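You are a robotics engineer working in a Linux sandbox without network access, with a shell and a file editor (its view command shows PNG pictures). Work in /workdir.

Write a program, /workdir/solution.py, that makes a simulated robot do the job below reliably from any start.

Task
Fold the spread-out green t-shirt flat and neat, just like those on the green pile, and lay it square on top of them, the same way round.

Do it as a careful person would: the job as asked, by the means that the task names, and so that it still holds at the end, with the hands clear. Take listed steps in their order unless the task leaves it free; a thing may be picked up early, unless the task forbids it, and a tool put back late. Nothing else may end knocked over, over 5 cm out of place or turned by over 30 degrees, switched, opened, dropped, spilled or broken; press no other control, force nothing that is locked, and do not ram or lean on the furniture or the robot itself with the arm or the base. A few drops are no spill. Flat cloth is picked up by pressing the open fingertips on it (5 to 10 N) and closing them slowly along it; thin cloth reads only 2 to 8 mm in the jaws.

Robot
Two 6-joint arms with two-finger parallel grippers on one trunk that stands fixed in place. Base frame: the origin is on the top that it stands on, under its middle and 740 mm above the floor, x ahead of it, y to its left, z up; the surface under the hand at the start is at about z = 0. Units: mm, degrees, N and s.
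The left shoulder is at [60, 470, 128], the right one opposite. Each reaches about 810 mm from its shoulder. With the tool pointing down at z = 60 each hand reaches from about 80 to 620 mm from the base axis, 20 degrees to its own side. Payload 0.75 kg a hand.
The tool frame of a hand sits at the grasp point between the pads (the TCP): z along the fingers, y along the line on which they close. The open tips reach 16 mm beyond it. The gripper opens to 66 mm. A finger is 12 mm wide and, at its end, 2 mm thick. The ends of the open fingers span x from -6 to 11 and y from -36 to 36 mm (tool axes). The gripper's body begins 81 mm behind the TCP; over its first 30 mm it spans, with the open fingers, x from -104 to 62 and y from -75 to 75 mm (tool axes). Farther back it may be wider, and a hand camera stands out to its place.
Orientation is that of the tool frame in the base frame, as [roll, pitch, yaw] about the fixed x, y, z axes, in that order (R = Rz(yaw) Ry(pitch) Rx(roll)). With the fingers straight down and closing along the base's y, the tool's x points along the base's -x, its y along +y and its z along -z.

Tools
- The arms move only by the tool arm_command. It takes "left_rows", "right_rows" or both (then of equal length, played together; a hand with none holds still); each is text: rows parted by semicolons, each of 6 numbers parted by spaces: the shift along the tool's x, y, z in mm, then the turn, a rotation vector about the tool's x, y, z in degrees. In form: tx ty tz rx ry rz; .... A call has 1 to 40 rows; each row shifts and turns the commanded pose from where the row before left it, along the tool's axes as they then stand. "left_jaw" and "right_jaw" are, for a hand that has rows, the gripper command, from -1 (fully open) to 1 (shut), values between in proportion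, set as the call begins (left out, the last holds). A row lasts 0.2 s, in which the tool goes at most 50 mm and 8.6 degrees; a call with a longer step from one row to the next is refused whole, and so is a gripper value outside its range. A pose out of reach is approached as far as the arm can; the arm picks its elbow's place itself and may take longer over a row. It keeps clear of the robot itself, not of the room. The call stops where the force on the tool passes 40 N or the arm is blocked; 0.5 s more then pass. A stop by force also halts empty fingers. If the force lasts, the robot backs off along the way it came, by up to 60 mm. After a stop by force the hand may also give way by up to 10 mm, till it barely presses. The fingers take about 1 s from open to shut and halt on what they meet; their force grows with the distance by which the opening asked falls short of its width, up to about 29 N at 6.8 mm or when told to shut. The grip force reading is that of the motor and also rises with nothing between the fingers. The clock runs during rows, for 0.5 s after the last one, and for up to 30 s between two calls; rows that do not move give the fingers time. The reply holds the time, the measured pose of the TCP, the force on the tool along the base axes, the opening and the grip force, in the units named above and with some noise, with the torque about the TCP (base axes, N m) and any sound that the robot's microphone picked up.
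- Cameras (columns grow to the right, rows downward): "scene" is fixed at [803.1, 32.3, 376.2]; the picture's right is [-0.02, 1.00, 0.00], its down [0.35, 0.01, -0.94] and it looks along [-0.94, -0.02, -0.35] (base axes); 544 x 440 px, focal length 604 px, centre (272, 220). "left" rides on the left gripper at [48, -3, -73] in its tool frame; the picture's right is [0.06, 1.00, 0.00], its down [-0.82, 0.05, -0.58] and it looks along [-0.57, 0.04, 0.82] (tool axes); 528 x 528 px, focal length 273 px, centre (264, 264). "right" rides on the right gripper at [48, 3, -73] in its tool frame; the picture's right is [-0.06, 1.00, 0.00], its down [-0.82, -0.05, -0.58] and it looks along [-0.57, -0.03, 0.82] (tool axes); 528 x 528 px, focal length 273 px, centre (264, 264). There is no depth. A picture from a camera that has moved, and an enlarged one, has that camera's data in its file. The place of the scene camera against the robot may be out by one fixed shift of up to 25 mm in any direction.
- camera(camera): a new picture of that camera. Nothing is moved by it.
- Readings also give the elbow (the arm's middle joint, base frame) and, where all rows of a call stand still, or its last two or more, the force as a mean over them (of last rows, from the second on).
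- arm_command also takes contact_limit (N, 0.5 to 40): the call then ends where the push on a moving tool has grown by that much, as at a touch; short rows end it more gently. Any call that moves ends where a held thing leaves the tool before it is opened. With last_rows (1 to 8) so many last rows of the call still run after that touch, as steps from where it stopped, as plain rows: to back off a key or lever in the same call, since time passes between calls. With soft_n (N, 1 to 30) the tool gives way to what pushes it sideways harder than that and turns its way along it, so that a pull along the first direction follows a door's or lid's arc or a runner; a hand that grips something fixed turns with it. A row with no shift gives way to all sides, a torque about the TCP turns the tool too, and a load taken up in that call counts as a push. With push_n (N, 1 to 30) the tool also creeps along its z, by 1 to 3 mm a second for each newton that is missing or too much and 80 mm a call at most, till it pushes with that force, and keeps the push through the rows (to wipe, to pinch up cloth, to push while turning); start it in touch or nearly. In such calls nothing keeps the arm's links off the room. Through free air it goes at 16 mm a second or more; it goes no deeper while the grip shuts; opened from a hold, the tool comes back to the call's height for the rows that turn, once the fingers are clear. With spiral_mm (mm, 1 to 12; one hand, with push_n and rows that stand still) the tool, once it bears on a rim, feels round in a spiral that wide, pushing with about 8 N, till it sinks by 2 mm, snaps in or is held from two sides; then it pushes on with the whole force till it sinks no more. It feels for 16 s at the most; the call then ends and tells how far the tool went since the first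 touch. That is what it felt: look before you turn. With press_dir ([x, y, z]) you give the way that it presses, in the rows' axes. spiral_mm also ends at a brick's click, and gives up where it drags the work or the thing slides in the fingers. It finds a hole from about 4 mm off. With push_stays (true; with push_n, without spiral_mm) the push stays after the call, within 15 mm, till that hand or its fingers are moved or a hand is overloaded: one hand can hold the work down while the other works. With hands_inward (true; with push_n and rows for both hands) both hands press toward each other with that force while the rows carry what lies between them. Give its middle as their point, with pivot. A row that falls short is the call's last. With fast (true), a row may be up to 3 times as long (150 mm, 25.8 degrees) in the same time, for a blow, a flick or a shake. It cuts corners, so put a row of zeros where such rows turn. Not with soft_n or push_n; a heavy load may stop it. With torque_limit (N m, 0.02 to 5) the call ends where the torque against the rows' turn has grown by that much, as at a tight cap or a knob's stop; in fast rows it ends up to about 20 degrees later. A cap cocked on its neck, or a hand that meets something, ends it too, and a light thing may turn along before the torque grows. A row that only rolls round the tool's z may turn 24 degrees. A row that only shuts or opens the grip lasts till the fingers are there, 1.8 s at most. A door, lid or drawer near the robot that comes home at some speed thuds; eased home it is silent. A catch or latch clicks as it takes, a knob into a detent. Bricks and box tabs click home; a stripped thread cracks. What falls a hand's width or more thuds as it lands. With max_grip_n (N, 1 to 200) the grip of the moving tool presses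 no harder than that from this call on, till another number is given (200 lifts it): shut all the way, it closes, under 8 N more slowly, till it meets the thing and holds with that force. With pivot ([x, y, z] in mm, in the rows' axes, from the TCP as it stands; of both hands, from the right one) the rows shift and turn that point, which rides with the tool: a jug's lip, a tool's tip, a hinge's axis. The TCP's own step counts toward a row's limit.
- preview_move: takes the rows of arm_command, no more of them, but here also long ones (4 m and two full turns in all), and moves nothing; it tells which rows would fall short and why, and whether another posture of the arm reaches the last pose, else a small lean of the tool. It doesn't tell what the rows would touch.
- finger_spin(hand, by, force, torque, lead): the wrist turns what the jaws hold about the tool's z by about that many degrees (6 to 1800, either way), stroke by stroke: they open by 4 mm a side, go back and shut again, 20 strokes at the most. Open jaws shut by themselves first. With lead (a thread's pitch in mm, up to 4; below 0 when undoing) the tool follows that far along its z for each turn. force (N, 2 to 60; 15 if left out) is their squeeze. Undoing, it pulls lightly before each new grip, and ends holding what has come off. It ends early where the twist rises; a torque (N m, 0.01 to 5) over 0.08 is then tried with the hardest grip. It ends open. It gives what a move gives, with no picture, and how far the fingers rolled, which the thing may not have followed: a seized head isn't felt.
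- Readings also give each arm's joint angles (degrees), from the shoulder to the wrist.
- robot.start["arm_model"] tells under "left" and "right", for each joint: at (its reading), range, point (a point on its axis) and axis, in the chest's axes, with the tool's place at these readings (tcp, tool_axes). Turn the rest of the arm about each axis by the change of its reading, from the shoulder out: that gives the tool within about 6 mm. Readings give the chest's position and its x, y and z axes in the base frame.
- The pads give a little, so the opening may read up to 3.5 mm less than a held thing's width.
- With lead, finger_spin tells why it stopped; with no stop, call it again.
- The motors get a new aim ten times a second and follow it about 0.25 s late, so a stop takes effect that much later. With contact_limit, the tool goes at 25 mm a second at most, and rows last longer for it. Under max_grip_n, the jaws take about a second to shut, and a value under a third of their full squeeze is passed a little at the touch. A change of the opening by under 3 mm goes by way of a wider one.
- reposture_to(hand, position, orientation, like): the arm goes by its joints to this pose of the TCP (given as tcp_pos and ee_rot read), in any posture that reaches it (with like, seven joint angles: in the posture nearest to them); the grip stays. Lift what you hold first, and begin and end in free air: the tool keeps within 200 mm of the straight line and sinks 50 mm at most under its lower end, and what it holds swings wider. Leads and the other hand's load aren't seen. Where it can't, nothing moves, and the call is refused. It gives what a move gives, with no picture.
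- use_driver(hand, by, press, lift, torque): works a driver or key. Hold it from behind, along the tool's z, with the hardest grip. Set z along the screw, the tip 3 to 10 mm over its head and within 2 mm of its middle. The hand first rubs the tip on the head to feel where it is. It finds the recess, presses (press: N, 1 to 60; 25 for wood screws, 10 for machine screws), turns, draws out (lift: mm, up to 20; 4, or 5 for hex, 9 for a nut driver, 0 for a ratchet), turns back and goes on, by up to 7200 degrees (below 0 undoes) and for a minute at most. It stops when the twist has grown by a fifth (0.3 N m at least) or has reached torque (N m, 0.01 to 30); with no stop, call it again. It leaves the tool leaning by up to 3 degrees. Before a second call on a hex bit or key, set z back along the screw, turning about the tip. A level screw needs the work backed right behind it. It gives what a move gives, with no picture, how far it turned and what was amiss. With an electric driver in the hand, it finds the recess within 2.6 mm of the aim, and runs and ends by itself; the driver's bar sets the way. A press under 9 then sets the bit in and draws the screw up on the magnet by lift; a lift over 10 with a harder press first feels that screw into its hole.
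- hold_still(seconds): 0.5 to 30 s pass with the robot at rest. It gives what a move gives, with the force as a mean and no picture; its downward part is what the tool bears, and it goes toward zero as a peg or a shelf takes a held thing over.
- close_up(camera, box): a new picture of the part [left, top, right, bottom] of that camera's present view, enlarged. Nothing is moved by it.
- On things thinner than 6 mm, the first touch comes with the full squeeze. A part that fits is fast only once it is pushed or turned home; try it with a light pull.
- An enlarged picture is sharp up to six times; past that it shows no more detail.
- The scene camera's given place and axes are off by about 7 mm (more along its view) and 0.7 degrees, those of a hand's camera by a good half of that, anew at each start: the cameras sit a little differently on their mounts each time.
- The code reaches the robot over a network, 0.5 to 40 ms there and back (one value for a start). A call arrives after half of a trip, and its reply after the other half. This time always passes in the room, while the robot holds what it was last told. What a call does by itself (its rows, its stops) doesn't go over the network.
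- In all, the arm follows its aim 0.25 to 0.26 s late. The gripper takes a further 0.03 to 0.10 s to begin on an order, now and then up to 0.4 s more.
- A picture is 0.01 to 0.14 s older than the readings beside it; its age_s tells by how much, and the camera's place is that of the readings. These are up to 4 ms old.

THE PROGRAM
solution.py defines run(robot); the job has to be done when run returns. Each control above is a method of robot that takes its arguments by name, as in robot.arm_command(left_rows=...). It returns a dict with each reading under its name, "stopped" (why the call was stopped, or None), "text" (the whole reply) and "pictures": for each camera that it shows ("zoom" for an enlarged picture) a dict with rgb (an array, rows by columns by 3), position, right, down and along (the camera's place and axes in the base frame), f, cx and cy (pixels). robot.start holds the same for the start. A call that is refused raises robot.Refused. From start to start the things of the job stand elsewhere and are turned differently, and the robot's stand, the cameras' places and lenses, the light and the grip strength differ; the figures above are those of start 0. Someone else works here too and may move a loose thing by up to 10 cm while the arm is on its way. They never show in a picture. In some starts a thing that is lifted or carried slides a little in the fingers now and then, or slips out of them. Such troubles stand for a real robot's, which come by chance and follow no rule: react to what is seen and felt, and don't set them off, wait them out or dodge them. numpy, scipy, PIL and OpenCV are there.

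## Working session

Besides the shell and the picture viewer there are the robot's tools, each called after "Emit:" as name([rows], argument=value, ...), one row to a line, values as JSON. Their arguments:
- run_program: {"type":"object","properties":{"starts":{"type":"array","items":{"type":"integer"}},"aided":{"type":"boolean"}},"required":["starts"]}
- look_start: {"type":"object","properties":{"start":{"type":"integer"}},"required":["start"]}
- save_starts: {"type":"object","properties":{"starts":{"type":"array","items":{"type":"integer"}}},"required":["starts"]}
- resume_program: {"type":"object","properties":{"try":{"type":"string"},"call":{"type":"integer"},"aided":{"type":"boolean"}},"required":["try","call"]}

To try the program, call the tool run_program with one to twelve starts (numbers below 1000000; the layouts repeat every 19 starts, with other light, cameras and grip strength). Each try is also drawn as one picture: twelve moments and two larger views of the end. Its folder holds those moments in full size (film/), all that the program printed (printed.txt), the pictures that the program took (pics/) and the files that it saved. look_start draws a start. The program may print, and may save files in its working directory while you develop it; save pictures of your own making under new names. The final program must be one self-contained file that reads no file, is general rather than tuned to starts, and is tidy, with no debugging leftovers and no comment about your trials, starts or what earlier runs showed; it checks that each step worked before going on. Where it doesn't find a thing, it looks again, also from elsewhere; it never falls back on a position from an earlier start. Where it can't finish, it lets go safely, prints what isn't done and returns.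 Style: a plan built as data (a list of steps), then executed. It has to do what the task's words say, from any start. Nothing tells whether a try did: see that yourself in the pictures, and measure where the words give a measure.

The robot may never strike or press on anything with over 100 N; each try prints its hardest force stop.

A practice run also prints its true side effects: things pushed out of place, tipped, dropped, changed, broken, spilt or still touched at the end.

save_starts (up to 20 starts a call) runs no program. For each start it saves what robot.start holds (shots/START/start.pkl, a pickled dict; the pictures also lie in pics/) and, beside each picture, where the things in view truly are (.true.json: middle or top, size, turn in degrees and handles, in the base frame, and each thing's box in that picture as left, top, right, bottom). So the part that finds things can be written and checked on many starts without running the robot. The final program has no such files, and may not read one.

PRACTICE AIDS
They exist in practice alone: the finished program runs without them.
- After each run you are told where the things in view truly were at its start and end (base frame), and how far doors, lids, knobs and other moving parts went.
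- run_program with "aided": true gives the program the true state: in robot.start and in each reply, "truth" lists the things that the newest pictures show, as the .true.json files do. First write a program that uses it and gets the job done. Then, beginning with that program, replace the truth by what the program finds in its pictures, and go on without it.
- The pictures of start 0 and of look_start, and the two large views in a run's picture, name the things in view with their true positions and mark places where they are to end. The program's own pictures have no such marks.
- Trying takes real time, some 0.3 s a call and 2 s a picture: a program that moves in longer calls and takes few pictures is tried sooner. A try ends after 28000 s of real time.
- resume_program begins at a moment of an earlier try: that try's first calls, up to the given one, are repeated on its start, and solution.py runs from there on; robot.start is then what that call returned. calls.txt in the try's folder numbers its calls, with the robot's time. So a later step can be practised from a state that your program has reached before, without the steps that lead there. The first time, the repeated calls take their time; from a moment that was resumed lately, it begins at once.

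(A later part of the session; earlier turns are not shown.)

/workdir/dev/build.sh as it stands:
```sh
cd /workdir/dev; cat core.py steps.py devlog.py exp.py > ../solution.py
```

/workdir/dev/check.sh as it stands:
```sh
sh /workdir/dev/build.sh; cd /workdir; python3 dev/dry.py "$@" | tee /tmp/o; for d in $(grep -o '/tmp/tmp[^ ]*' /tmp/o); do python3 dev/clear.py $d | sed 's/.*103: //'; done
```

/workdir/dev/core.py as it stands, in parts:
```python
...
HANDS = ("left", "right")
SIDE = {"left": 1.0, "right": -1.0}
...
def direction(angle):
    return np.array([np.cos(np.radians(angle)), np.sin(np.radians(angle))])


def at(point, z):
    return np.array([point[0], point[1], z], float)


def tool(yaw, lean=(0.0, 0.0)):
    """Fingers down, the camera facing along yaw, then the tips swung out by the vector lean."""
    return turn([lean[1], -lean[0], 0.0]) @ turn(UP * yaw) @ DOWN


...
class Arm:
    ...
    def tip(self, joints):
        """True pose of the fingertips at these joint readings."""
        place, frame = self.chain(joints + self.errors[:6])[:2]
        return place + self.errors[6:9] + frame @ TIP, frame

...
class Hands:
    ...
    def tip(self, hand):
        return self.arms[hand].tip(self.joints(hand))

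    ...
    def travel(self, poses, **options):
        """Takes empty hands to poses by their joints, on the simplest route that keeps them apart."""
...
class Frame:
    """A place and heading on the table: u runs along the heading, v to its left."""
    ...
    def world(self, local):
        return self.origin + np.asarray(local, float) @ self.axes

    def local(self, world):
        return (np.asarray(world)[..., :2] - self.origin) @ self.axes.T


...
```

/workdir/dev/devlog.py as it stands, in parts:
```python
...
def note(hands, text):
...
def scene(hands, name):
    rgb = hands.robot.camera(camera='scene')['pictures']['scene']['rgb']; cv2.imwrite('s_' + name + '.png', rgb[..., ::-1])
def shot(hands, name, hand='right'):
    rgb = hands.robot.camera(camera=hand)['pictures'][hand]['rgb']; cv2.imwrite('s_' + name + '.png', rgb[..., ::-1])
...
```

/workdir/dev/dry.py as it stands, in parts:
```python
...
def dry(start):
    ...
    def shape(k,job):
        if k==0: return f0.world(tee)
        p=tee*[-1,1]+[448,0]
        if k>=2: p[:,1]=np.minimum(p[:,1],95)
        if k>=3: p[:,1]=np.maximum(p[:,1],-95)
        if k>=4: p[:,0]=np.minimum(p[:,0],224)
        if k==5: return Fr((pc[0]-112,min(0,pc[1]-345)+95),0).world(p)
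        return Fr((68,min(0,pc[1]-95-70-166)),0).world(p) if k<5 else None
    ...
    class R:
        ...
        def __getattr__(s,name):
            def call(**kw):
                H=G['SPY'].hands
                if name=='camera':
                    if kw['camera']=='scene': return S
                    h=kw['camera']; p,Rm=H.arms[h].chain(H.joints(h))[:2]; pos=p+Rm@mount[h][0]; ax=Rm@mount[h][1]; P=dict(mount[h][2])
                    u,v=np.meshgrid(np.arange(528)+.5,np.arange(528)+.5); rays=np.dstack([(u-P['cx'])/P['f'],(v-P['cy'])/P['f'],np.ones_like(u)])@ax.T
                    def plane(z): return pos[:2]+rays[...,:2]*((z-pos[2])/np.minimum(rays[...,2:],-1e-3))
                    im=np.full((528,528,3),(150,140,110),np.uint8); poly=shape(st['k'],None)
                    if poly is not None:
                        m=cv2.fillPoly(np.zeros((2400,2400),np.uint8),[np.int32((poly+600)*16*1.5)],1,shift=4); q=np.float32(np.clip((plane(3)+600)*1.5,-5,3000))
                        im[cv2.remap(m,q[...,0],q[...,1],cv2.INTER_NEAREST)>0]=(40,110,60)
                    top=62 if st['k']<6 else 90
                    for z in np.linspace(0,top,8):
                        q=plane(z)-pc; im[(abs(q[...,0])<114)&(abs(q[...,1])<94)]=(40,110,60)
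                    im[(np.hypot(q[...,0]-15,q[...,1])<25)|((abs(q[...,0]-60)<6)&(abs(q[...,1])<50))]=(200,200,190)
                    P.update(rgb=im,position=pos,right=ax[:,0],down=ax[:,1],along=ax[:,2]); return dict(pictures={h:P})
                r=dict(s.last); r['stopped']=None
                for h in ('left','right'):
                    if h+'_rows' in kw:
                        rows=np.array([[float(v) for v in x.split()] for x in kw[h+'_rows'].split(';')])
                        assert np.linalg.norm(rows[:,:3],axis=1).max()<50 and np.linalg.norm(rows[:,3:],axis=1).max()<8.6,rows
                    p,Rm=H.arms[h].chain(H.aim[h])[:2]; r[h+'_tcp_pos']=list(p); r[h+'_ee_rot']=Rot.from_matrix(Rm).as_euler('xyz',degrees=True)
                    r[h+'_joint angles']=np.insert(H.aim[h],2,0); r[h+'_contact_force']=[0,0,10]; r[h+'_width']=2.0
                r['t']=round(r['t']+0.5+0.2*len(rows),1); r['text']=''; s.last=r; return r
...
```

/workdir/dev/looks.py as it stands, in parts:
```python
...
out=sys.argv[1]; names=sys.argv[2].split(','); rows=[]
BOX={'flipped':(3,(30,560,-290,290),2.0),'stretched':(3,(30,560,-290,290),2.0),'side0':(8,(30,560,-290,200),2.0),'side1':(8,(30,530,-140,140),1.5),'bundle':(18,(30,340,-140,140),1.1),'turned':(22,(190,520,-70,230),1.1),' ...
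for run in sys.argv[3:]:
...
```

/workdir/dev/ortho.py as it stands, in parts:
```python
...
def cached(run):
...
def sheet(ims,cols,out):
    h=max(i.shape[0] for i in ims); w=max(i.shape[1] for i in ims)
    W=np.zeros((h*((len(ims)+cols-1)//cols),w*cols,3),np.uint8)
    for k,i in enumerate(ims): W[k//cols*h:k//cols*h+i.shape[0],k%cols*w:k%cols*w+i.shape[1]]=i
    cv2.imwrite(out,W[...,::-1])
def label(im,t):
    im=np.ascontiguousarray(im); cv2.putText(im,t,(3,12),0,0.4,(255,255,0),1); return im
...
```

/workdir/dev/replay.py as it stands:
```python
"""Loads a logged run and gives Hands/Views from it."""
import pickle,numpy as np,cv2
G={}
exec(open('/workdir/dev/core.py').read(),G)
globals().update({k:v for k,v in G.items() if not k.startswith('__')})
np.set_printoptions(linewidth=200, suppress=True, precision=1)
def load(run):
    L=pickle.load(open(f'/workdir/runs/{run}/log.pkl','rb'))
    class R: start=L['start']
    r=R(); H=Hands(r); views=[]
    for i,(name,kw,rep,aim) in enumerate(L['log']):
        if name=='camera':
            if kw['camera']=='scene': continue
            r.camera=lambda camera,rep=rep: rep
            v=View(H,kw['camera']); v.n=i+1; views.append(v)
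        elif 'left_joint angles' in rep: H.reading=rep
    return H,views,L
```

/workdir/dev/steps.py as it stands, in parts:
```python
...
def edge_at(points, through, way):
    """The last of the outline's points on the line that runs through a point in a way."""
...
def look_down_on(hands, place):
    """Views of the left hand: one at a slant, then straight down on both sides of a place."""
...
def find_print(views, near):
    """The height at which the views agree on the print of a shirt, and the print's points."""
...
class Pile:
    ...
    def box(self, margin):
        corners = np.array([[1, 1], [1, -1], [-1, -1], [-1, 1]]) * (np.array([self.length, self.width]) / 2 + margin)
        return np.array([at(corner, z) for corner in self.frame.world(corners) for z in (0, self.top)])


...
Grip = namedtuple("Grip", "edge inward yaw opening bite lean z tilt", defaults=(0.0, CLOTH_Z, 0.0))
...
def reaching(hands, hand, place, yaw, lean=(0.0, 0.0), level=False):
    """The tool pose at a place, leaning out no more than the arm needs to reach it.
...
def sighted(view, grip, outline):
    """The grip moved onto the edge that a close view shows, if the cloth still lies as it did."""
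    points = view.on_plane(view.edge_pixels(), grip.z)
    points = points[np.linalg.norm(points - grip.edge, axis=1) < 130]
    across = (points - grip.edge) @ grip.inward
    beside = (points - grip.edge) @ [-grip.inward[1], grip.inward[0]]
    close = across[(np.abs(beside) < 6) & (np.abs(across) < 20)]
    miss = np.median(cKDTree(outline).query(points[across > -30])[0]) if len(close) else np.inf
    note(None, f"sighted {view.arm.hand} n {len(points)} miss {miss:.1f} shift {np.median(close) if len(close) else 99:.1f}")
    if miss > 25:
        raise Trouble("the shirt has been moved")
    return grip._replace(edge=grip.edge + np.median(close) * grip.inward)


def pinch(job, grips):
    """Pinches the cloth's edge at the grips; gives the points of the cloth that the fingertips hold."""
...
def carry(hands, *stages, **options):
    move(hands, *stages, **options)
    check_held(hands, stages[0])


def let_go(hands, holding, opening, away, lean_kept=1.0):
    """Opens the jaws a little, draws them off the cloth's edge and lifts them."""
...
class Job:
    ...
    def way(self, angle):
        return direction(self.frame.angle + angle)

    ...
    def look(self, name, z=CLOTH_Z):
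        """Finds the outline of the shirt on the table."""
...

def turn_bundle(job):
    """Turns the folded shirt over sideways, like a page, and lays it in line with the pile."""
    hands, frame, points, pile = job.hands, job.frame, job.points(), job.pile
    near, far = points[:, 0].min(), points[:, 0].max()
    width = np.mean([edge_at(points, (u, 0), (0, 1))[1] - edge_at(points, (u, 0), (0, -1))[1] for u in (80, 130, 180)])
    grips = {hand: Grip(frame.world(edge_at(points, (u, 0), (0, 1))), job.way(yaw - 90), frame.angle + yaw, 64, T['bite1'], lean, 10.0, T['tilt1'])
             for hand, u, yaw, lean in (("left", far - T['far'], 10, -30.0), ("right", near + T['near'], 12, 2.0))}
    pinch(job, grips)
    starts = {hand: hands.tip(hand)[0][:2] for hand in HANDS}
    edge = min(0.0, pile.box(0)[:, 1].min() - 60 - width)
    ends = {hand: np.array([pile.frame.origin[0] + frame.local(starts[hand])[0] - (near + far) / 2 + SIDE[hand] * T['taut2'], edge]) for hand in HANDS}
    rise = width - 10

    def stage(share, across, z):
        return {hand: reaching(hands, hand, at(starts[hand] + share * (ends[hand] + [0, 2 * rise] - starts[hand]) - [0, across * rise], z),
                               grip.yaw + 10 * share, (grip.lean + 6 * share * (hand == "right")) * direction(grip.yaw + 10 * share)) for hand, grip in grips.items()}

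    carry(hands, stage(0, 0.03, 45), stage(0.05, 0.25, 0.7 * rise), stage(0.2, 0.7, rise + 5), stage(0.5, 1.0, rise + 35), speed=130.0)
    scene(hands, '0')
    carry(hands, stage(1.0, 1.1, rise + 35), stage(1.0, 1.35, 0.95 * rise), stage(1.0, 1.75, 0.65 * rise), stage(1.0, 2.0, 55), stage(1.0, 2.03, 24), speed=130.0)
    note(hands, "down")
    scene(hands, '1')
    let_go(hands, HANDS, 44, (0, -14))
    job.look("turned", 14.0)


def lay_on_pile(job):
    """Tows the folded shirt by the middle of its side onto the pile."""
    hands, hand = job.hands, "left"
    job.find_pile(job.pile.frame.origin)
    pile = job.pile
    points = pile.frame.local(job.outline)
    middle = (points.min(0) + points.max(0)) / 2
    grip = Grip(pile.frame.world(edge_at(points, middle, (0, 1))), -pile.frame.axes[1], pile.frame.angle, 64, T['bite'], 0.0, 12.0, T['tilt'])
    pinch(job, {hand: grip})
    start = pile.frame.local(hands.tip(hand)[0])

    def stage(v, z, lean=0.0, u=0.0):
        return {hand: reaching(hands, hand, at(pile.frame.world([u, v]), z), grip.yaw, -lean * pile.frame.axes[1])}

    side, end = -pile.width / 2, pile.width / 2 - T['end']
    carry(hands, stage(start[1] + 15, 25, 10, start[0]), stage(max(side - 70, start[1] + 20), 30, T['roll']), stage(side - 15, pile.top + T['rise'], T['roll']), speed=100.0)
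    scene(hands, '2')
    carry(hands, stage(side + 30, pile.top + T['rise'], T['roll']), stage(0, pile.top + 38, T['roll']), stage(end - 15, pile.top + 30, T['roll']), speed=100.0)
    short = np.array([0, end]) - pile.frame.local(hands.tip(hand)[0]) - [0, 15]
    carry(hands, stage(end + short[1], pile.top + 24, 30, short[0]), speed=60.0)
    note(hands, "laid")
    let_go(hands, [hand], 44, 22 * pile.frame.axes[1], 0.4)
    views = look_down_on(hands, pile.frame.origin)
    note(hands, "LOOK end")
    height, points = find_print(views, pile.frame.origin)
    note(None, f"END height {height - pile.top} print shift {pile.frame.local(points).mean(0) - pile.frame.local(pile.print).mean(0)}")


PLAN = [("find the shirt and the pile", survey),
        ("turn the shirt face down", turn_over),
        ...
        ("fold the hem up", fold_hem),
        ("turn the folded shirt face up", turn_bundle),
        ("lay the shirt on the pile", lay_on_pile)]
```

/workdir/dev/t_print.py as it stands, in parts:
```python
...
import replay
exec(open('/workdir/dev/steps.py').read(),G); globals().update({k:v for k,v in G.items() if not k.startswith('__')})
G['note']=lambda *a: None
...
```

```bash
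cd /workdir && cut -c1-300 runs/022_start0/notes.txt; cat > dev/see.py <<'EOF'
"""see.py run : the run's own shots and its views (from a call on) in one sheet."""
import sys; sys.path.insert(0,'/workdir/dev')
from ortho import *
import glob
run=sys.argv[1]; H,V,L=cached(run); ims=[]
for a in sys.argv[2:]:
    if a.startswith('s'):
        im=cv2.imread(f'/workdir/runs/{run}/s_{a[1:]}.png')[...,::-1]; ims.append(label(cv2.resize(im,None,fx=420/im.shape[0],fy=420/im.shape[0]),a))
    else:
        v=[v for v in V if v.n>=int(a)][0]; ims.append(label(cv2.resize(np.uint8(255*(v.rgb/255.)**0.8),(420,420)),f'{v.n} {v.arm.hand}'))
sheet(ims,min(4,len(ims)),'/workdir/pics/t.png'); print('ok')
EOF
python3 dev/see.py 022_start0 s0 s1 128 129 131 132 134 140
```

```text
[109] T {} 
[109] STEP 5 
[112] sighted left n 359 miss 4.3 shift -5.4 
[113] sighted right n 467 miss 4.0 shift -2.9 
[115] hover t=167.6 | l [280.1 87. 18.5] aim [280.4 85.1 23. ] Fz 3.6 w 65.8 | r [112.8 82.1 10.1] aim [119.4 87.7 23. ] Fz -1.3 w 66.0 
[116] pressed t=169.3 | l [281.4 86.6 7.8] aim [280.4 85.1 23. ] Fz 13.0 w 66.0 | r [112.8 82.3 9.9] aim [119.4 87.7 23. ] Fz -0.8 w 66.0 
[117] shut t=175.0 | l [280.6 87.3 4. ] aim [280.4 85.1 23. ] Fz 9.1 w 4.6 | r [113. 82.6 9.8] aim [119.4 87.7 23. ] Fz 0.5 w 66.0 
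[118] pressed t=176.7 | l [280.6 87.3 4. ] aim [280.4 85.1 4. ] Fz 9.0 w 4.6 | r [113.3 85. 2.5] aim [119.4 87.7 23. ] Fz 13.5 w 65.5 
[119] shut t=179.1 | l [280.6 87.3 4. ] aim [280.4 85.1 4. ] Fz 9.9 w 4.6 | r [117.1 84.2 4.4] aim [119.4 87.7 23. ] Fz 10.7 w 7.7 
[122] down t=186.3 | l [482. -1.7 16.3] aim [485.6 -5.4 24. ] Fz 3.4 w 4.3 | r [310.7 -6.6 14.8] aim [316.1 -5.4 24. ] Fz 2.2 w 7.2 
[132] LOOK turned t=202.0 TRUE top 50 mid [376, 32, 13] neck [270, 26, 2] own [[278, -53, 6], [275, 109, 3], [384, 105, 30], [361, 62, 8]] corners [[468, -58, 36], [459, 120, 12], [285, 150, 8], [290, -96, 13]] 
[132] STEP 6 
[138] pile [382.5 408.5] 1.1 221 182 56.0 
[140] sighted left n 705 miss 71.6 shift -4.2 
[140] TROUBLE the shirt has been moved t=220.7 | l [372.5 126.7 79. ] aim [371.9 124.5 82. ] Fz 4.4 w 66.0 
ok
```

View /workdir/pics/t.png

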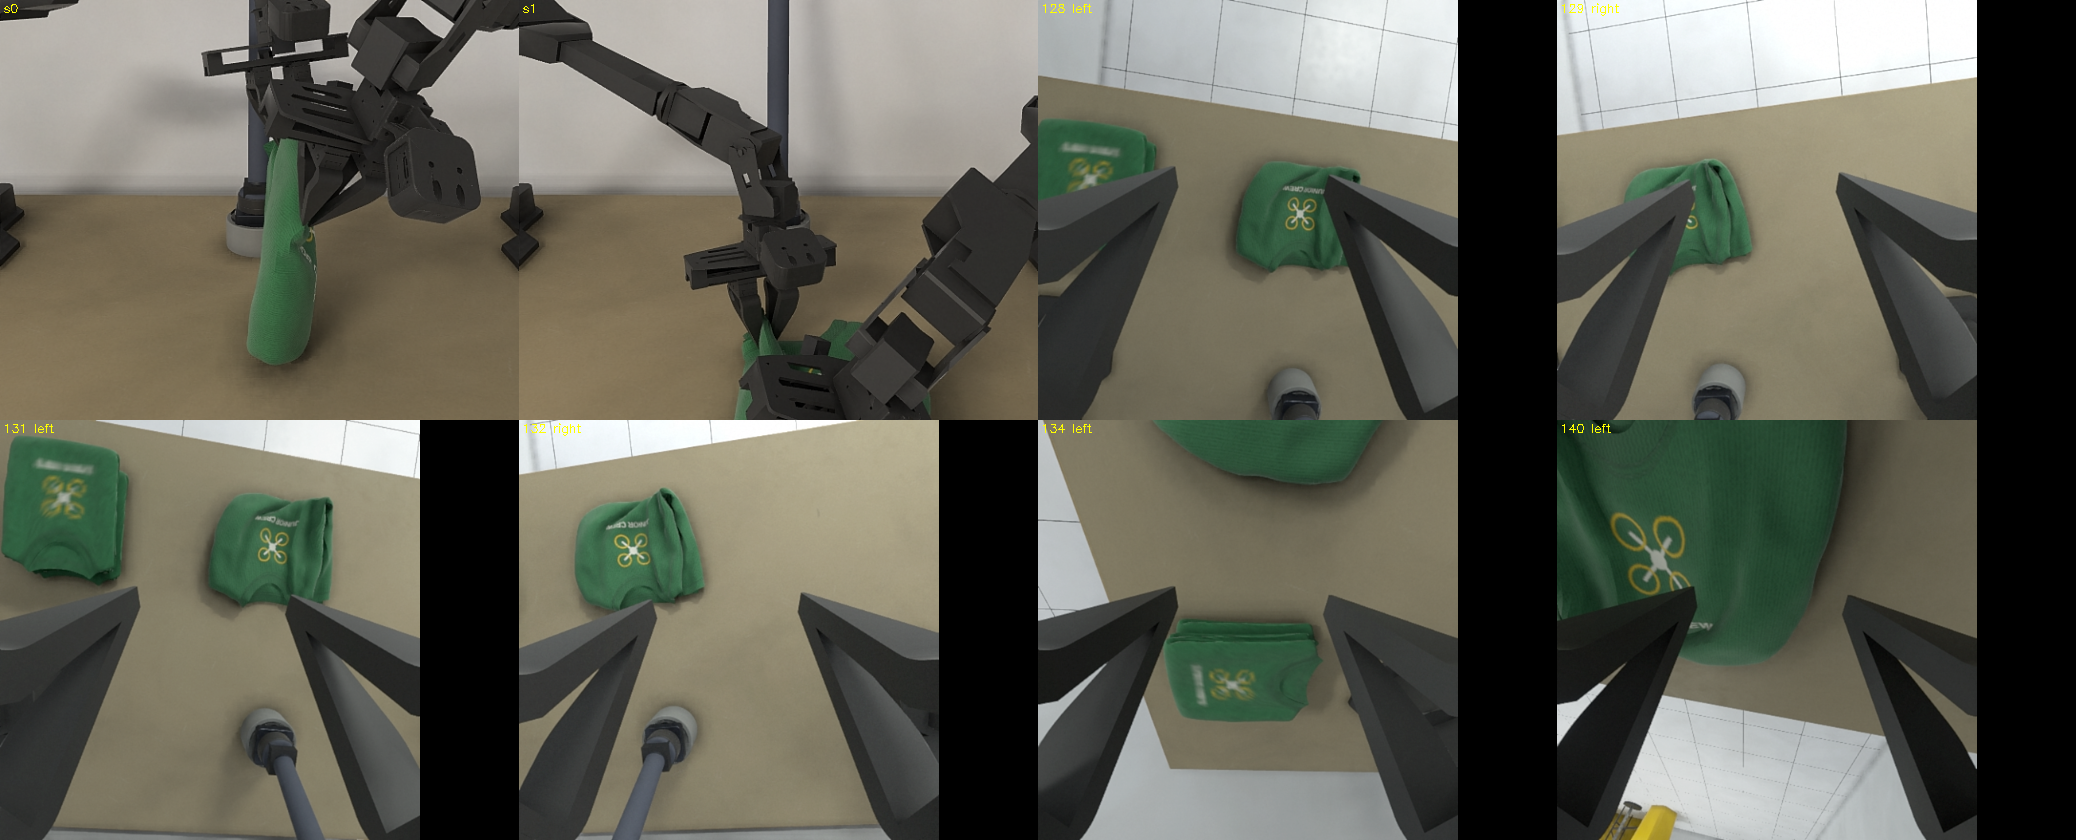

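```bash
cd /workdir && cp dev/steps.py dev/steps_v3.py && python3 - <<'EOF'
s=open('dev/steps.py').read()
a=s.index('def turn_bundle(job):'); b=s.index('def lay_on_pile(job):')
new='''def hang_and_turn(job, target, over):
    """Hangs the folded shirt from the ends of its fold and lays it print up with the fold's middle at the target."""
    hands, frame, points = job.hands, job.frame, job.points()
    length, fold = np.ptp(points[:, 0]), points[:, 0].max()
    middle = np.mean([edge_at(points, (fold - back, 0), (0, side))[1] for back in (30, 50, 70) for side in (1, -1)])
    grips = {hand: Grip(frame.world(edge_at(points, (0, middle + SIDE[hand] * T['span']), (1, 0))), job.way(180),
                        frame.angle - SIDE[hand] * 90, T['open1'], T['bite1'], 27.0, 12.0) for hand in HANDS}
    pinch(job, grips)
    tips = [hands.tip(hand)[0][:2] for hand in HANDS]
    span = np.linalg.norm(tips[0] - tips[1]) / 2
    start = Frame(np.mean(tips, 0), frame.angle)
    twist = (target.angle + 180 * over - frame.angle + 180) % 360 - 180

    def stage(place, share, z, lean=0.0, taut=T['taut2']):
        line = Frame(place, frame.angle + share * twist)
        return {hand: reaching(hands, hand, at(line.world([0, SIDE[hand] * (span + taut)]), z), line.angle - SIDE[hand] * 90,
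                               -27 * SIDE[hand] * line.axes[1] - lean * target.axes[0]) for hand in HANDS}

    high = length + 30
    lifted, above = start.world([-80, 0]), target.world([-length - 10, 0])
    carry(hands, stage(start.origin, 0, 45, taut=0), stage(start.world([-50, 0]), 0, 150), stage(lifted, 0, high), speed=130.0)
    scene(hands, f'{over:d}a')
    carry(hands, stage((lifted + above) / 2, 0.5, high), stage(above, 1, high),
          stage(target.world([30 - length, 0]), 1, length - 30), stage(target.world([-40, 0]), 1, 60, T['lean1']),
          stage(target.world([-15, 0]), 1, 26, T['lean1']), speed=110.0)
    note(hands, "down")
    let_go(hands, HANDS, 44, 20 * target.axes[0], 0.8)
    job.frame = Frame(target.world([-length, 0]), target.angle)
    job.look("turned" if over else "lined", 14.0)


def turn_print_up(job):
    hang_and_turn(job, Frame((310, 30), 90), True)


def line_up(job):
    pile = job.pile
    v = min(120.0, pile.box(0)[:, 1].min() - 70 - pile.width / 2) - pile.frame.origin[1]
    hang_and_turn(job, Frame(pile.frame.world([pile.length / 2, v]), pile.frame.angle), False)


'''
s=s[:a]+new+s[b:]
s=s.replace('''("turn the folded shirt face up", turn_bundle),''','''("turn the folded shirt print up", turn_print_up),
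        ("line the shirt up with the pile", line_up),''')
s=s.replace("query(points[across > -30])[0])","query(points[np.abs(across) < 60])[0])")
s=s.replace("    points = points[np.linalg.norm(points - grip.edge, axis=1) < 130]\n","    points = points[np.linalg.norm(points - grip.edge, axis=1) < 100]\n")
open('dev/steps.py','w').write(s)
s=open('dev/dry.py').read()
s=s.replace("        if k==5: return Fr((pc[0]-112,min(0,pc[1]-345)+95),0).world(p)","        if k==5: return Fr((310,30-224),90).world(p)\n        if k==6: return Fr((pc[0]-112,min(120,pc[1]-260)),0).world(p)").replace("st['k']<6 else 90","st['k']<7 else 90")
open('dev/dry.py','w').write(s)
s=open('dev/looks.py').read()
s=s.replace("'turned':(22,(190,520,-70,230),1.1)","'turned':(22,(170,450,-240,80),1.1),'lined':(22,(190,520,-60,250),1.1)")
open('dev/looks.py','w').write(s)
EOF
cat > dev/exp.py <<'EOF'
T = dict(v=29, taut=8, slack=-3, vs=228, twist=130, allow=16, allow2=28, arc=0.92, lean=32, swing=35, spread=4, hem=42, bite=44, tilt=10, end=18, roll=30,
         span=73, open1=56, bite1=38, taut2=3, lean1=15, rise=55)
RESUME = ('018', 5)
def variant(start):
    return {}
EOF
sh dev/check.sh 0 3 9
```

```text
TROUBLE turn the folded shirt print up the left hand cannot reach [ 392. -200.  250.]
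0 /tmp/tmpy6b0tiev_start0 [121] TROUBLE the left hand cannot reach [392. -200. 250.] t=167.9
TROUBLE turn the folded shirt print up the left hand cannot reach [ 391. -200.  250.]
3 /tmp/tmpq3bn4t9q_start3 [121] TROUBLE the left hand cannot reach [391. -200. 250.] t=168.5
TROUBLE turn the folded shirt print up the left hand cannot reach [ 389. -199.  249.]
9 /tmp/tmppj1yr2wc_start9 [121] TROUBLE the left hand cannot reach [389. -199. 249.] t=168.1 | l [201.2 60.1 249. ] aim [201.2 60.1 249.
pole 120 arms 13
pole 123 arms 14
pole 112 arms 13
```

```bash
cd /workdir && python3 - <<'EOF'
s=open('dev/steps.py').read()
s=s.replace('''    grips = {hand: Grip(frame.world(edge_at(points, (0, middle + SIDE[hand] * T['span']), (1, 0))), job.way(180),
                        frame.angle - SIDE[hand] * 90, T['open1'], T['bite1'], 27.0, 12.0) for hand in HANDS}
''','''    facing = 90 if over else -90
    grips = {hand: Grip(frame.world(edge_at(points, (0, middle + SIDE[hand] * T['span']), (1, 0))), job.way(180), frame.angle + facing,
                        T['open1'], T['bite1'], 22.0 if SIDE[hand] * facing < 0 else -10.0, 12.0) for hand in HANDS}
''')
s=s.replace('''line.angle - SIDE[hand] * 90,
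                               -27 * SIDE[hand] * line.axes[1] - lean * target.axes[0]) for hand in HANDS}''','''line.angle + facing,
                               grip.lean * direction(line.angle + facing) - lean * target.axes[0]) for hand, grip in grips.items()}''')
s=s.replace("Frame((310, 30), 90)","Frame((245, 55), 90)")
s=s.replace("target.world([-length - 10, 0])","target.world([10 - length, 0])").replace("target.world([30 - length, 0])","target.world([35 - length, 0])")
open('dev/steps.py','w').write(s)
s=open('dev/dry.py').read()
s=s.replace("Fr((310,30-224),90)","Fr((245,55-224),90)")
open('dev/dry.py','w').write(s)
s=open('dev/looks.py').read()
s=s.replace("(170,450,-240,80)","(110,390,-220,100)")
open('dev/looks.py','w').write(s)
EOF
sh dev/check.sh 0 3 9
```

```text
0 /tmp/tmpcvj52cxr_start0 [176] END height 28.0 print shift [-0.2 -0.1]
3 /tmp/tmpm4dyyror_start3 [176] END height 27.0 print shift [0.7 0.1]
9 /tmp/tmpp6etyzg__start9 [176] END height 28.0 print shift [0.2 -0.1]
pole 120 arms 13; 122: pole 43 arms 29; 123: pole 44 arms 58; 124: pole 41 arms 53; 125: pole 52 arms 29; 126: pole 64 arms 35; 133: pole 68 arms 35; 136: pole 67 arms 42; 137: pole 65 arms 45; 138: pole 65 arms 47; 139: pole 65 arms 47; 140: pole 65 arms 47; 141: pole 65 arms 47; 142: pole 47 arms 46; 144: pole 55 arms 46; 147: pole 269 arms 21
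pole 123 arms 14; 111: pole 116 arms 49; 122: pole 44 arms 29; 123: pole 44 arms 56; 124: pole 41 arms 51; 125: pole 52 arms 28; 126: pole 64 arms 35; 133: pole 68 arms 35; 136: pole 68 arms 41; 137: pole 65 arms 44; 138: pole 65 arms 47; 139: pole 65 arms 47; 140: pole 65 arms 47; 141: pole 65 arms 47; 142: pole 47 arms 46; 144: pole 52 arms 46; 147: pole 267 arms 27
pole 112 arms 13; 111: pole 118 arms 44; 114: pole 207 arms 49; 122: pole 45 arms 27; 123: pole 46 arms 53; 124: pole 42 arms 48; 125: pole 53 arms 26; 126: pole 66 arms 35; 133: pole 68 arms 35; 136: pole 67 arms 41; 137: pole 65 arms 44; 138: pole 65 arms 47; 139: pole 65 arms 47; 140: pole 65 arms 47; 141: pole 65 arms 47; 142: pole 47 arms 46; 144: pole 56 arms 46; 147: pole 269 arms 8
```

```bash
cd /workdir && sed -i 's/Frame((245, 55), 90)/Frame((258, 50), 90)/' dev/steps.py && sed -i 's/Fr((245,55-224),90)/Fr((258,50-224),90)/' dev/dry.py && sh dev/check.sh 0
```

```text
0 /tmp/tmpz59zubnz_start0 [176] END height 28.0 print shift [-0.2 -0.1]
pole 120 arms 13; 122: pole 54 arms 27; 123: pole 54 arms 58; 124: pole 52 arms 52; 125: pole 63 arms 26; 126: pole 75 arms 38; 133: pole 76 arms 37; 136: pole 75 arms 42; 137: pole 72 arms 46; 138: pole 72 arms 48; 139: pole 72 arms 48; 140: pole 72 arms 48; 141: pole 72 arms 48; 142: pole 56 arms 47; 144: pole 64 arms 46; 147: pole 269 arms 21
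```

Emit:
resume_program(try="018_start0", call=109, aided=true)

```text
start 0: the program ran to its end; ended at 288 s after 67 calls; force stops 0; side effects: none; picture: runs/023_start0/film.png
truly, at the start (base frame, mm): green t-shirt middle [319.0, 12.0, 2.0], its own corners (two of the hem, then the upper outer ends) [[81.0, 170.0, 2.0], [94.0, -163.0, 2.0], [443.0, -235.0, 3.0], [424.0, 269.0, 3.0]], the middle of its top edge [522.0, 20.0, 2.0], 100% lying open; folded green t-shirt middle [374.0, 409.0, 52.0], turned 90.0 degrees; folded green t-shirt middle [368.0, 415.0, 31.0], turned 91.0 degrees; folded green t-shirt middle [365.0, 411.0, 10.0], turned 89.0 degrees
truly, at the end (base frame, mm): green t-shirt middle [384.0, 388.0, 61.0], its own corners (two of the hem, then the upper outer ends) [[301.0, 317.0, 9.0], [322.0, 461.0, 70.0], [352.0, 367.0, 62.0], [329.0, 361.0, 59.0]], the middle of its top edge [271.0, 401.0, 64.0], 26% lying open; folded green t-shirt middle [363.0, 472.0, 52.0], turned 106.0 degrees; folded green t-shirt middle [366.0, 434.0, 31.0], turned 94.0 degrees
```

```bash
cd /workdir && cut -c1-250 runs/023_start0/notes.txt; python3 dev/looks.py b turned,lined,end 023_start0;  python3 dev/see.py 023_start0 s1a s0a s2 174
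```

```text
[109] T {} 
[109] STEP 5 
[112] sighted left n 300 miss 1.5 shift -0.6 
[113] sighted right n 389 miss 2.7 shift -1.7 
[115] hover t=168.3 | l [280.4 79.9 21. ] aim [279.3 78.6 24.7] Fz 4.0 w 55.7 | r [285.3 -70.3 18.9] aim [291. -70.4 25. ] Fz 3.9 w 55.9 
[116] pressed t=170.1 | l [280.3 78.5 9. ] aim [279.3 78.6 24.7] Fz 9.5 w 55.7 | r [285.2 -70.8 17.7] aim [291. -70.4 25. ] Fz 3.5 w 55.9 
[117] shut t=172.0 | l [280.6 78. 8.5] aim [279.3 78.6 24.7] Fz 10.2 w 7.4 | r [285.1 -71. 17.3] aim [291. -70.4 25. ] Fz 3.8 w 55.9 
[118] pressed t=173.7 | l [280.6 78. 8.4] aim [279.3 78.6 8.5] Fz 9.2 w 7.4 | r [286.2 -69.2 9.8] aim [291. -70.4 25. ] Fz 10.6 w 56.2 
[119] shut t=175.2 | l [280.7 78. 8.3] aim [279.3 78.6 8.5] Fz 10.2 w 7.4 | r [284.9 -66. 9.8] aim [291. -70.4 25. ] Fz 9.5 w 6.7 
[122] down t=184.7 | l [329.6 33.6 14.9] aim [333.1 35. 26. ] Fz 3.1 w 6.0 | r [178.3 29.6 15.9] aim [182.9 35. 26. ] Fz 1.2 w 6.0 
[131] LOOK turned t=199.3 TRUE top 40 mid [253, -39, 14] neck [250, -155, 2] own [[374, -109, 3], [184, -117, 5], [281, -56, 5], [264, -107, 6]] corners [[354, -146, 18], [336, 58, 17], [154, 48, 22], [171, -153, 5]] 
[131] STEP 6 
[134] sighted left n 451 miss 1.3 shift -2.0 
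[135] sighted right n 348 miss 1.9 shift -2.8 
[137] hover t=212.0 | l [182.3 45.7 19.8] aim [182. 42.5 24.2] Fz 2.9 w 55.9 | r [326.6 48.9 14.2] aim [337.8 50.6 25. ] Fz 0.4 w 55.9 
[138] pressed t=213.7 | l [183.2 43.9 9.8] aim [182. 42.5 24.2] Fz 10.5 w 55.7 | r [326.8 49.1 14.3] aim [337.8 50.6 25. ] Fz 0.2 w 55.9 
[139] shut t=215.2 | l [181.8 42. 9. ] aim [182. 42.5 24.2] Fz 9.8 w 6.5 | r [326.9 49.2 14.3] aim [337.8 50.6 25. ] Fz 0.5 w 55.9 
[140] pressed t=216.9 | l [181.8 42. 8.9] aim [182. 42.5 9. ] Fz 8.8 w 6.5 | r [328.7 52. 11.2] aim [337.8 50.6 25. ] Fz 14.4 w 56.4 
[141] shut t=222.6 | l [181.8 42. 8.9] aim [182. 42.5 9. ] Fz 9.0 w 6.5 | r [329.6 52. 8.1] aim [337.8 50.6 25. ] Fz 10.3 w 6.7 
[144] down t=231.7 | l [474.6 199.6 16.6] aim [481.5 198.5 26. ] Fz 2.0 w 6.0 | r [466.6 47.5 16.4] aim [483.9 44.5 26. ] Fz 1.6 w 6.2 
[152] LOOK lined t=243.9 TRUE top 34 mid [387, 126, 13] neck [268, 128, 2] own [[298, 56, 2], [309, 195, 4], [353, 103, 8], [334, 106, 8]] corners [[471, 26, 12], [486, 220, 20], [273, 218, 6], [277, 24, 12]] 
[152] STEP 7 
[158] pile [382.5 407. ] 0.9 222 183 57.0 
[160] sighted left n 506 miss 2.7 shift -2.7 
[162] hover t=264.9 | l [377.9 224.9 20.8] aim [377.8 221.5 25. ] Fz 3.1 w 66.0 
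[163] pressed t=266.6 | l [378.5 224.7 6.3] aim [377.8 221.5 25. ] Fz 17.3 w 66.0 
[164] shut t=268.8 | l [377.1 220.9 6.4] aim [377.8 221.5 25. ] Fz 10.8 w 5.5 
[168] laid t=274.7 | l [380.7 479. 75.9] aim [383.5 480.2 81. ] Fz -1.3 w 5.5 
[176] LOOK end t=288.1 TRUE top 110 mid [384, 388, 61] neck [271, 401, 64] own [[301, 317, 9], [322, 461, 70], [352, 367, 62], [329, 361, 59]] corners [[471, 301, 34], [482, 442, 76], [259, 455, 64], [304, 284, 23]] 
[176] END height 27.0 print shift [-29. -4.1] 
ok
ok
```

View /workdir/pics/b.png

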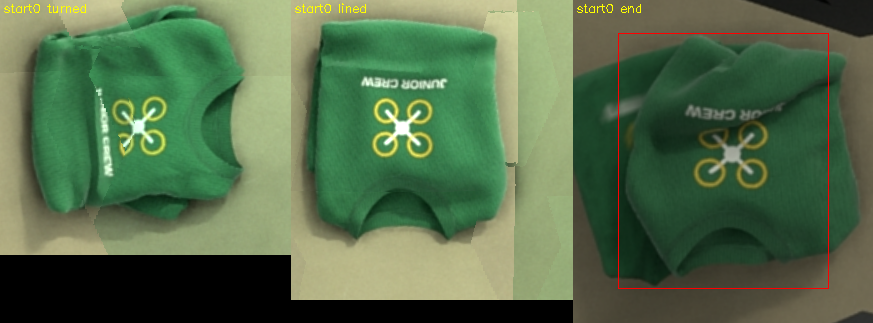

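View /workdir/pics/t.png

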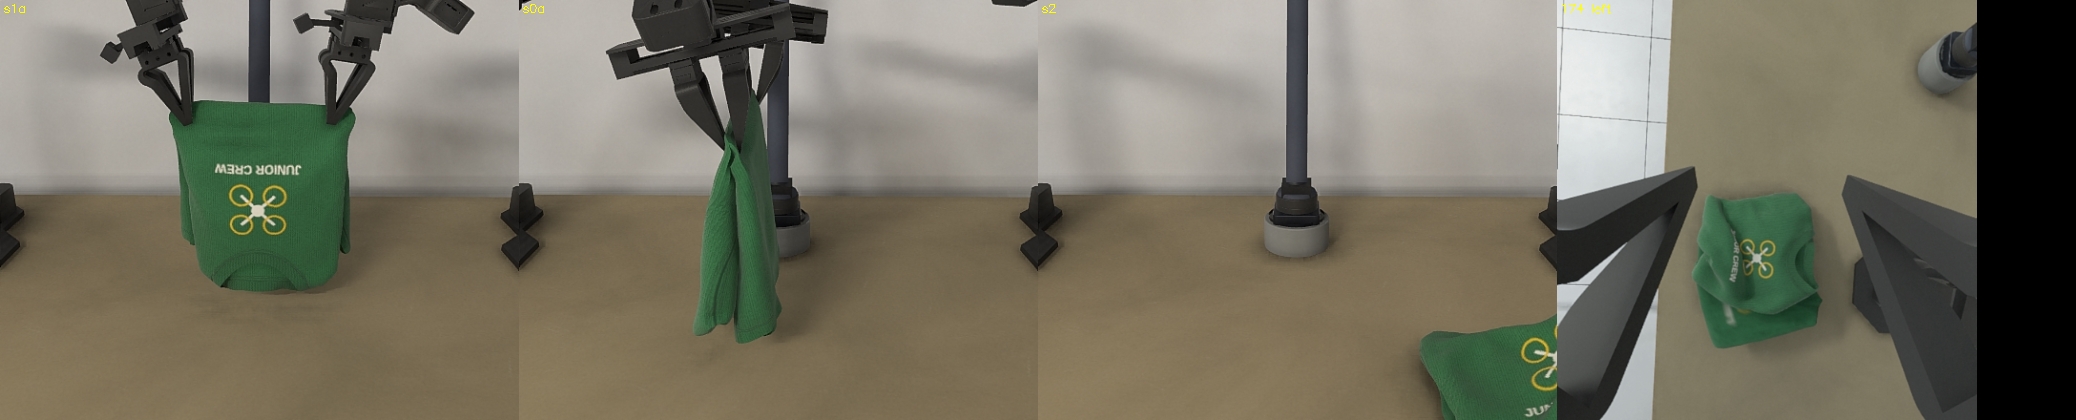

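```bash
cd /workdir && cp dev/steps.py dev/steps_v4.py && python3 - <<'EOF'
s=open('dev/steps.py').read()
a=s.index('def lay_on_pile(job):'); b=s.index('PLAN = [')
new='''def lay_on_pile(job):
    """Hangs the folded shirt from the middle of its fold and draws it onto the pile."""
    hands, frame, points, hand, pile = job.hands, job.frame, job.points(), "left", job.pile
    length, fold = np.ptp(points[:, 0]), points[:, 0].max()
    middle = np.mean([edge_at(points, (fold - back, 0), (0, side))[1] for back in (30, 60, 90) for side in (1, -1)])
    grip = Grip(frame.world(edge_at(points, (0, middle), (1, 0))), job.way(180), frame.angle - 90, 64, T['bite'], 0.0, 12.0)
    pinch(job, {hand: grip})
    start = frame.local(hands.tip(hand)[0])
    yaw = pile.frame.angle - 90

    def over_table(back, z, lean=0.0):
        return {hand: reaching(hands, hand, at(frame.world(start - [back, 0]), z), grip.yaw, (lean, 0))}

    def over_pile(u, z, lean=0.0, v=0.0):
        return {hand: reaching(hands, hand, at(pile.frame.world([u, v]), pile.top + z), yaw, -lean * pile.frame.axes[0])}

    k = T['roll']
    carry(hands, over_table(0, 40), over_table(50, 120, 0.5 * k), over_table(120, 190, k), over_table(170, 260, k), speed=T['speed'])
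    scene(hands, 'a')
    hands.travel({"right": (np.array([290.0, -120, 170]), tool(85, (0, 40)))})
    shot(hands, 'b')
    near = -pile.length / 2
    end = length / 2 - T['end']
    carry(hands, over_pile(near, length + 30, -k, v=-200), over_pile(near + T['touch'], length + 25, -k), speed=100.0)
    carry(hands, over_pile(near + T['touch'] + 20, length - 60, -k), over_pile(0, 100, -k / 2 + 15), over_pile(end - 15, 34, 30), speed=100.0)
    short = np.array([end, 0]) - pile.frame.local(hands.tip(hand)[0]) - [15, 0]
    carry(hands, over_pile(end + short[0], 24, 30, short[1]), speed=60.0)
    note(hands, "laid")
    let_go(hands, [hand], 44, 22 * pile.frame.axes[0], 0.4)
    views = look_down_on(hands, pile.frame.origin)
    note(hands, "LOOK end")
    height, points = find_print(views, pile.frame.origin)
    note(None, f"END height {height - pile.top} print shift {pile.frame.local(points).mean(0) - pile.frame.local(pile.print).mean(0)}")


'''
s=s[:a]+new+s[b:]
open('dev/steps.py','w').write(s)
EOF
cat > dev/exp.py <<'EOF'
T = dict(v=29, taut=8, slack=-3, vs=228, twist=130, allow=16, allow2=28, arc=0.92, lean=32, swing=35, spread=4, hem=42, bite=50, end=18, roll=0,
         span=73, open1=56, bite1=38, taut2=3, lean1=15, speed=150.0, touch=0)
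RESUME = ('023', 7)
def variant(start):
    return {}
EOF
sh dev/check.sh 0 | cut -c1-200
```

```text
0 /tmp/tmpc19vjn2s_start0 [173] END height 28.0 print shift [0.4 -0.2]
pole 120 arms 13; 122: pole 54 arms 27; 123: pole 54 arms 58; 124: pole 52 arms 52; 125: pole 63 arms 26; 126: pole 75 arms 38; 133: pole 76 arms 37; 136: pole 75 arms 42; 137: pole 72 arms 46; 138: p
```

Emit:
resume_program(try="023_start0", call=152, aided=true)

```text
start 0: the program ran to its end; ended at 283 s after 21 calls; force stops 0; side effects: none; picture: runs/024_start0/film.png
truly, at the start (base frame, mm): green t-shirt middle [319.0, 12.0, 2.0], its own corners (two of the hem, then the upper outer ends) [[81.0, 170.0, 2.0], [94.0, -163.0, 2.0], [443.0, -235.0, 3.0], [424.0, 269.0, 3.0]], the middle of its top edge [522.0, 20.0, 2.0], 100% lying open; folded green t-shirt middle [374.0, 409.0, 52.0], turned 90.0 degrees; folded green t-shirt middle [368.0, 415.0, 31.0], turned 91.0 degrees; folded green t-shirt middle [365.0, 411.0, 10.0], turned 89.0 degrees
truly, at the end (base frame, mm): green t-shirt middle [399.0, 411.0, 79.0], its own corners (two of the hem, then the upper outer ends) [[309.0, 368.0, 64.0], [329.0, 465.0, 67.0], [363.0, 386.0, 76.0], [317.0, 386.0, 67.0]], the middle of its top edge [307.0, 418.0, 64.0], 27% lying open; folded green t-shirt middle [374.0, 409.0, 52.0], turned 90.0 degrees; folded green t-shirt middle [368.0, 415.0, 31.0], turned 91.0 degrees; folded green t-shirt middle [365.0, 411.0, 10.0], turned 89.0 degrees
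```

```bash
cd /workdir && tail -5 runs/024_start0/notes.txt | cut -c1-250; python3 dev/see.py 024_start0 sa sb 170 174
```

```text
[157] pressed t=250.9 | l [484.2 127.5 4.3] aim [483.2 123.4 25. ] Fz 10.1 w 66.0 
[158] shut t=253.6 | l [480.5 121.8 3.9] aim [483.2 123.4 25. ] Fz 7.2 w 4.6 
[165] laid t=267.5 | l [486.7 409.7 75.4] aim [488.7 405.7 81. ] Fz -0.9 w 4.6 | r [284.3 -121.9 164.5] aim [290. -120. 170.] Fz 2.0 w 66.0 
[173] LOOK end t=282.9 TRUE top 108 mid [399, 411, 79] neck [307, 418, 64] own [[309, 368, 64], [329, 465, 67], [363, 386, 76], [317, 386, 67]] corners [[498, 377, 77], [504, 498, 70], [292, 490, 79], [302, 298, 63]] 
[173] END height 43.0 print shift [14.1 9.3] Traceback (most recent call last):
  File "/workdir/dev/see.py", line 10, in <module>
    v=[v for v in V if v.n>=int(a)][0]; ims.append(label(cv2.resize(np.uint8(255*(v.rgb/255.)**0.8),(420,420)),f'{v.n} {v.arm.hand}'))
      ~~~~~~~~~~~~~~~~~~~~~~~~~~~~~^^^
IndexError: list index out of range
```

View /workdir/pics/t.png

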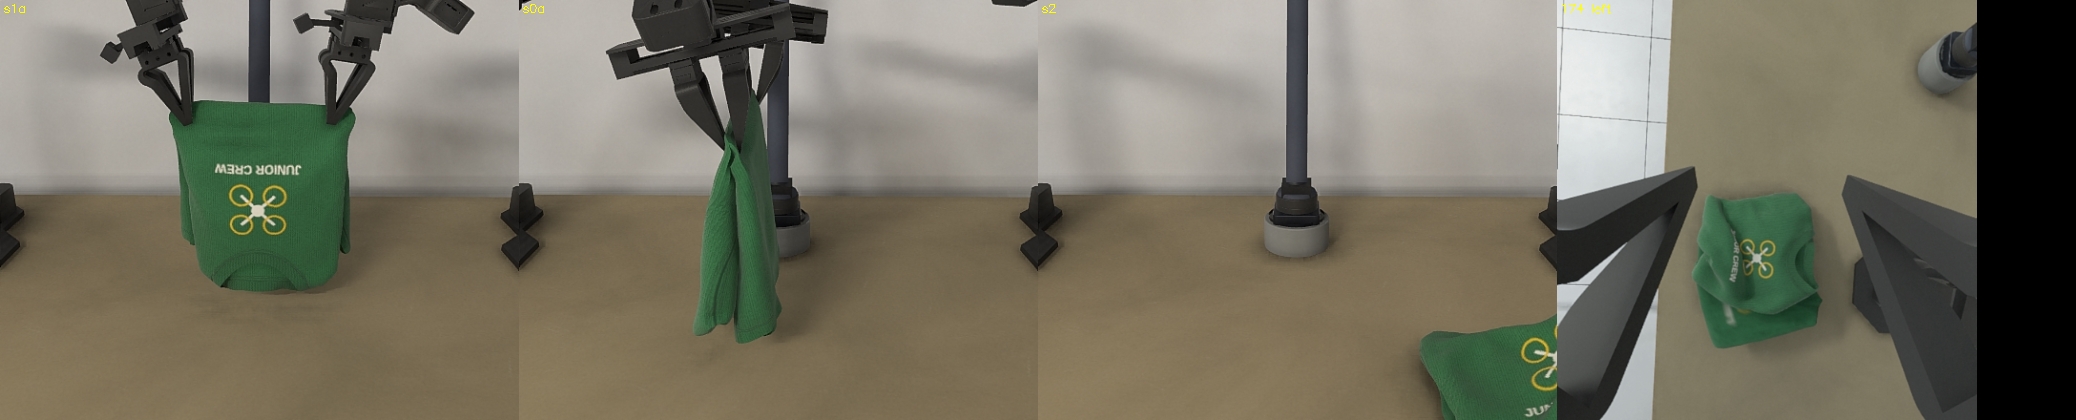

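```bash
cd /workdir && sed -i 's/v=\[v for v in V if v.n>=int(a)\]\[0\]/v=V[int(a)] if int(a)<0 else [v for v in V if v.n>=int(a)][0]/' dev/see.py && cat >> dev/see.py <<'EOF'
EOF
python3 - <<'EOF'
s=open('/workdir/dev/see.py').read()
s=s.replace("    else:\n","    elif a.startswith('z'):\n        v=V[int(a[1:])]; ims.append(label(cv2.resize(np.uint8(255*(v.rgb[130:400,130:400]/255.)**0.7),(420,420),interpolation=cv2.INTER_CUBIC),f'{v.n} {v.arm.hand}'))\n    else:\n")
s=s.replace("cv2.resize(im,None,fx=420/im.shape[0],fy=420/im.shape[0])","cv2.resize(np.uint8(255*(im[:,(im.shape[1]-im.shape[0])//2:][:,:im.shape[0]]/255.)**0.8),(420,420))")
s=s.replace("run=sys.argv[1];","os.path.exists('/workdir/pics/t.png') and os.remove('/workdir/pics/t.png')\nrun=sys.argv[1];")
open('/workdir/dev/see.py','w').write(s)
EOF
python3 dev/see.py 024_start0 sa sb z-3 z-2
```

```text
ok
```

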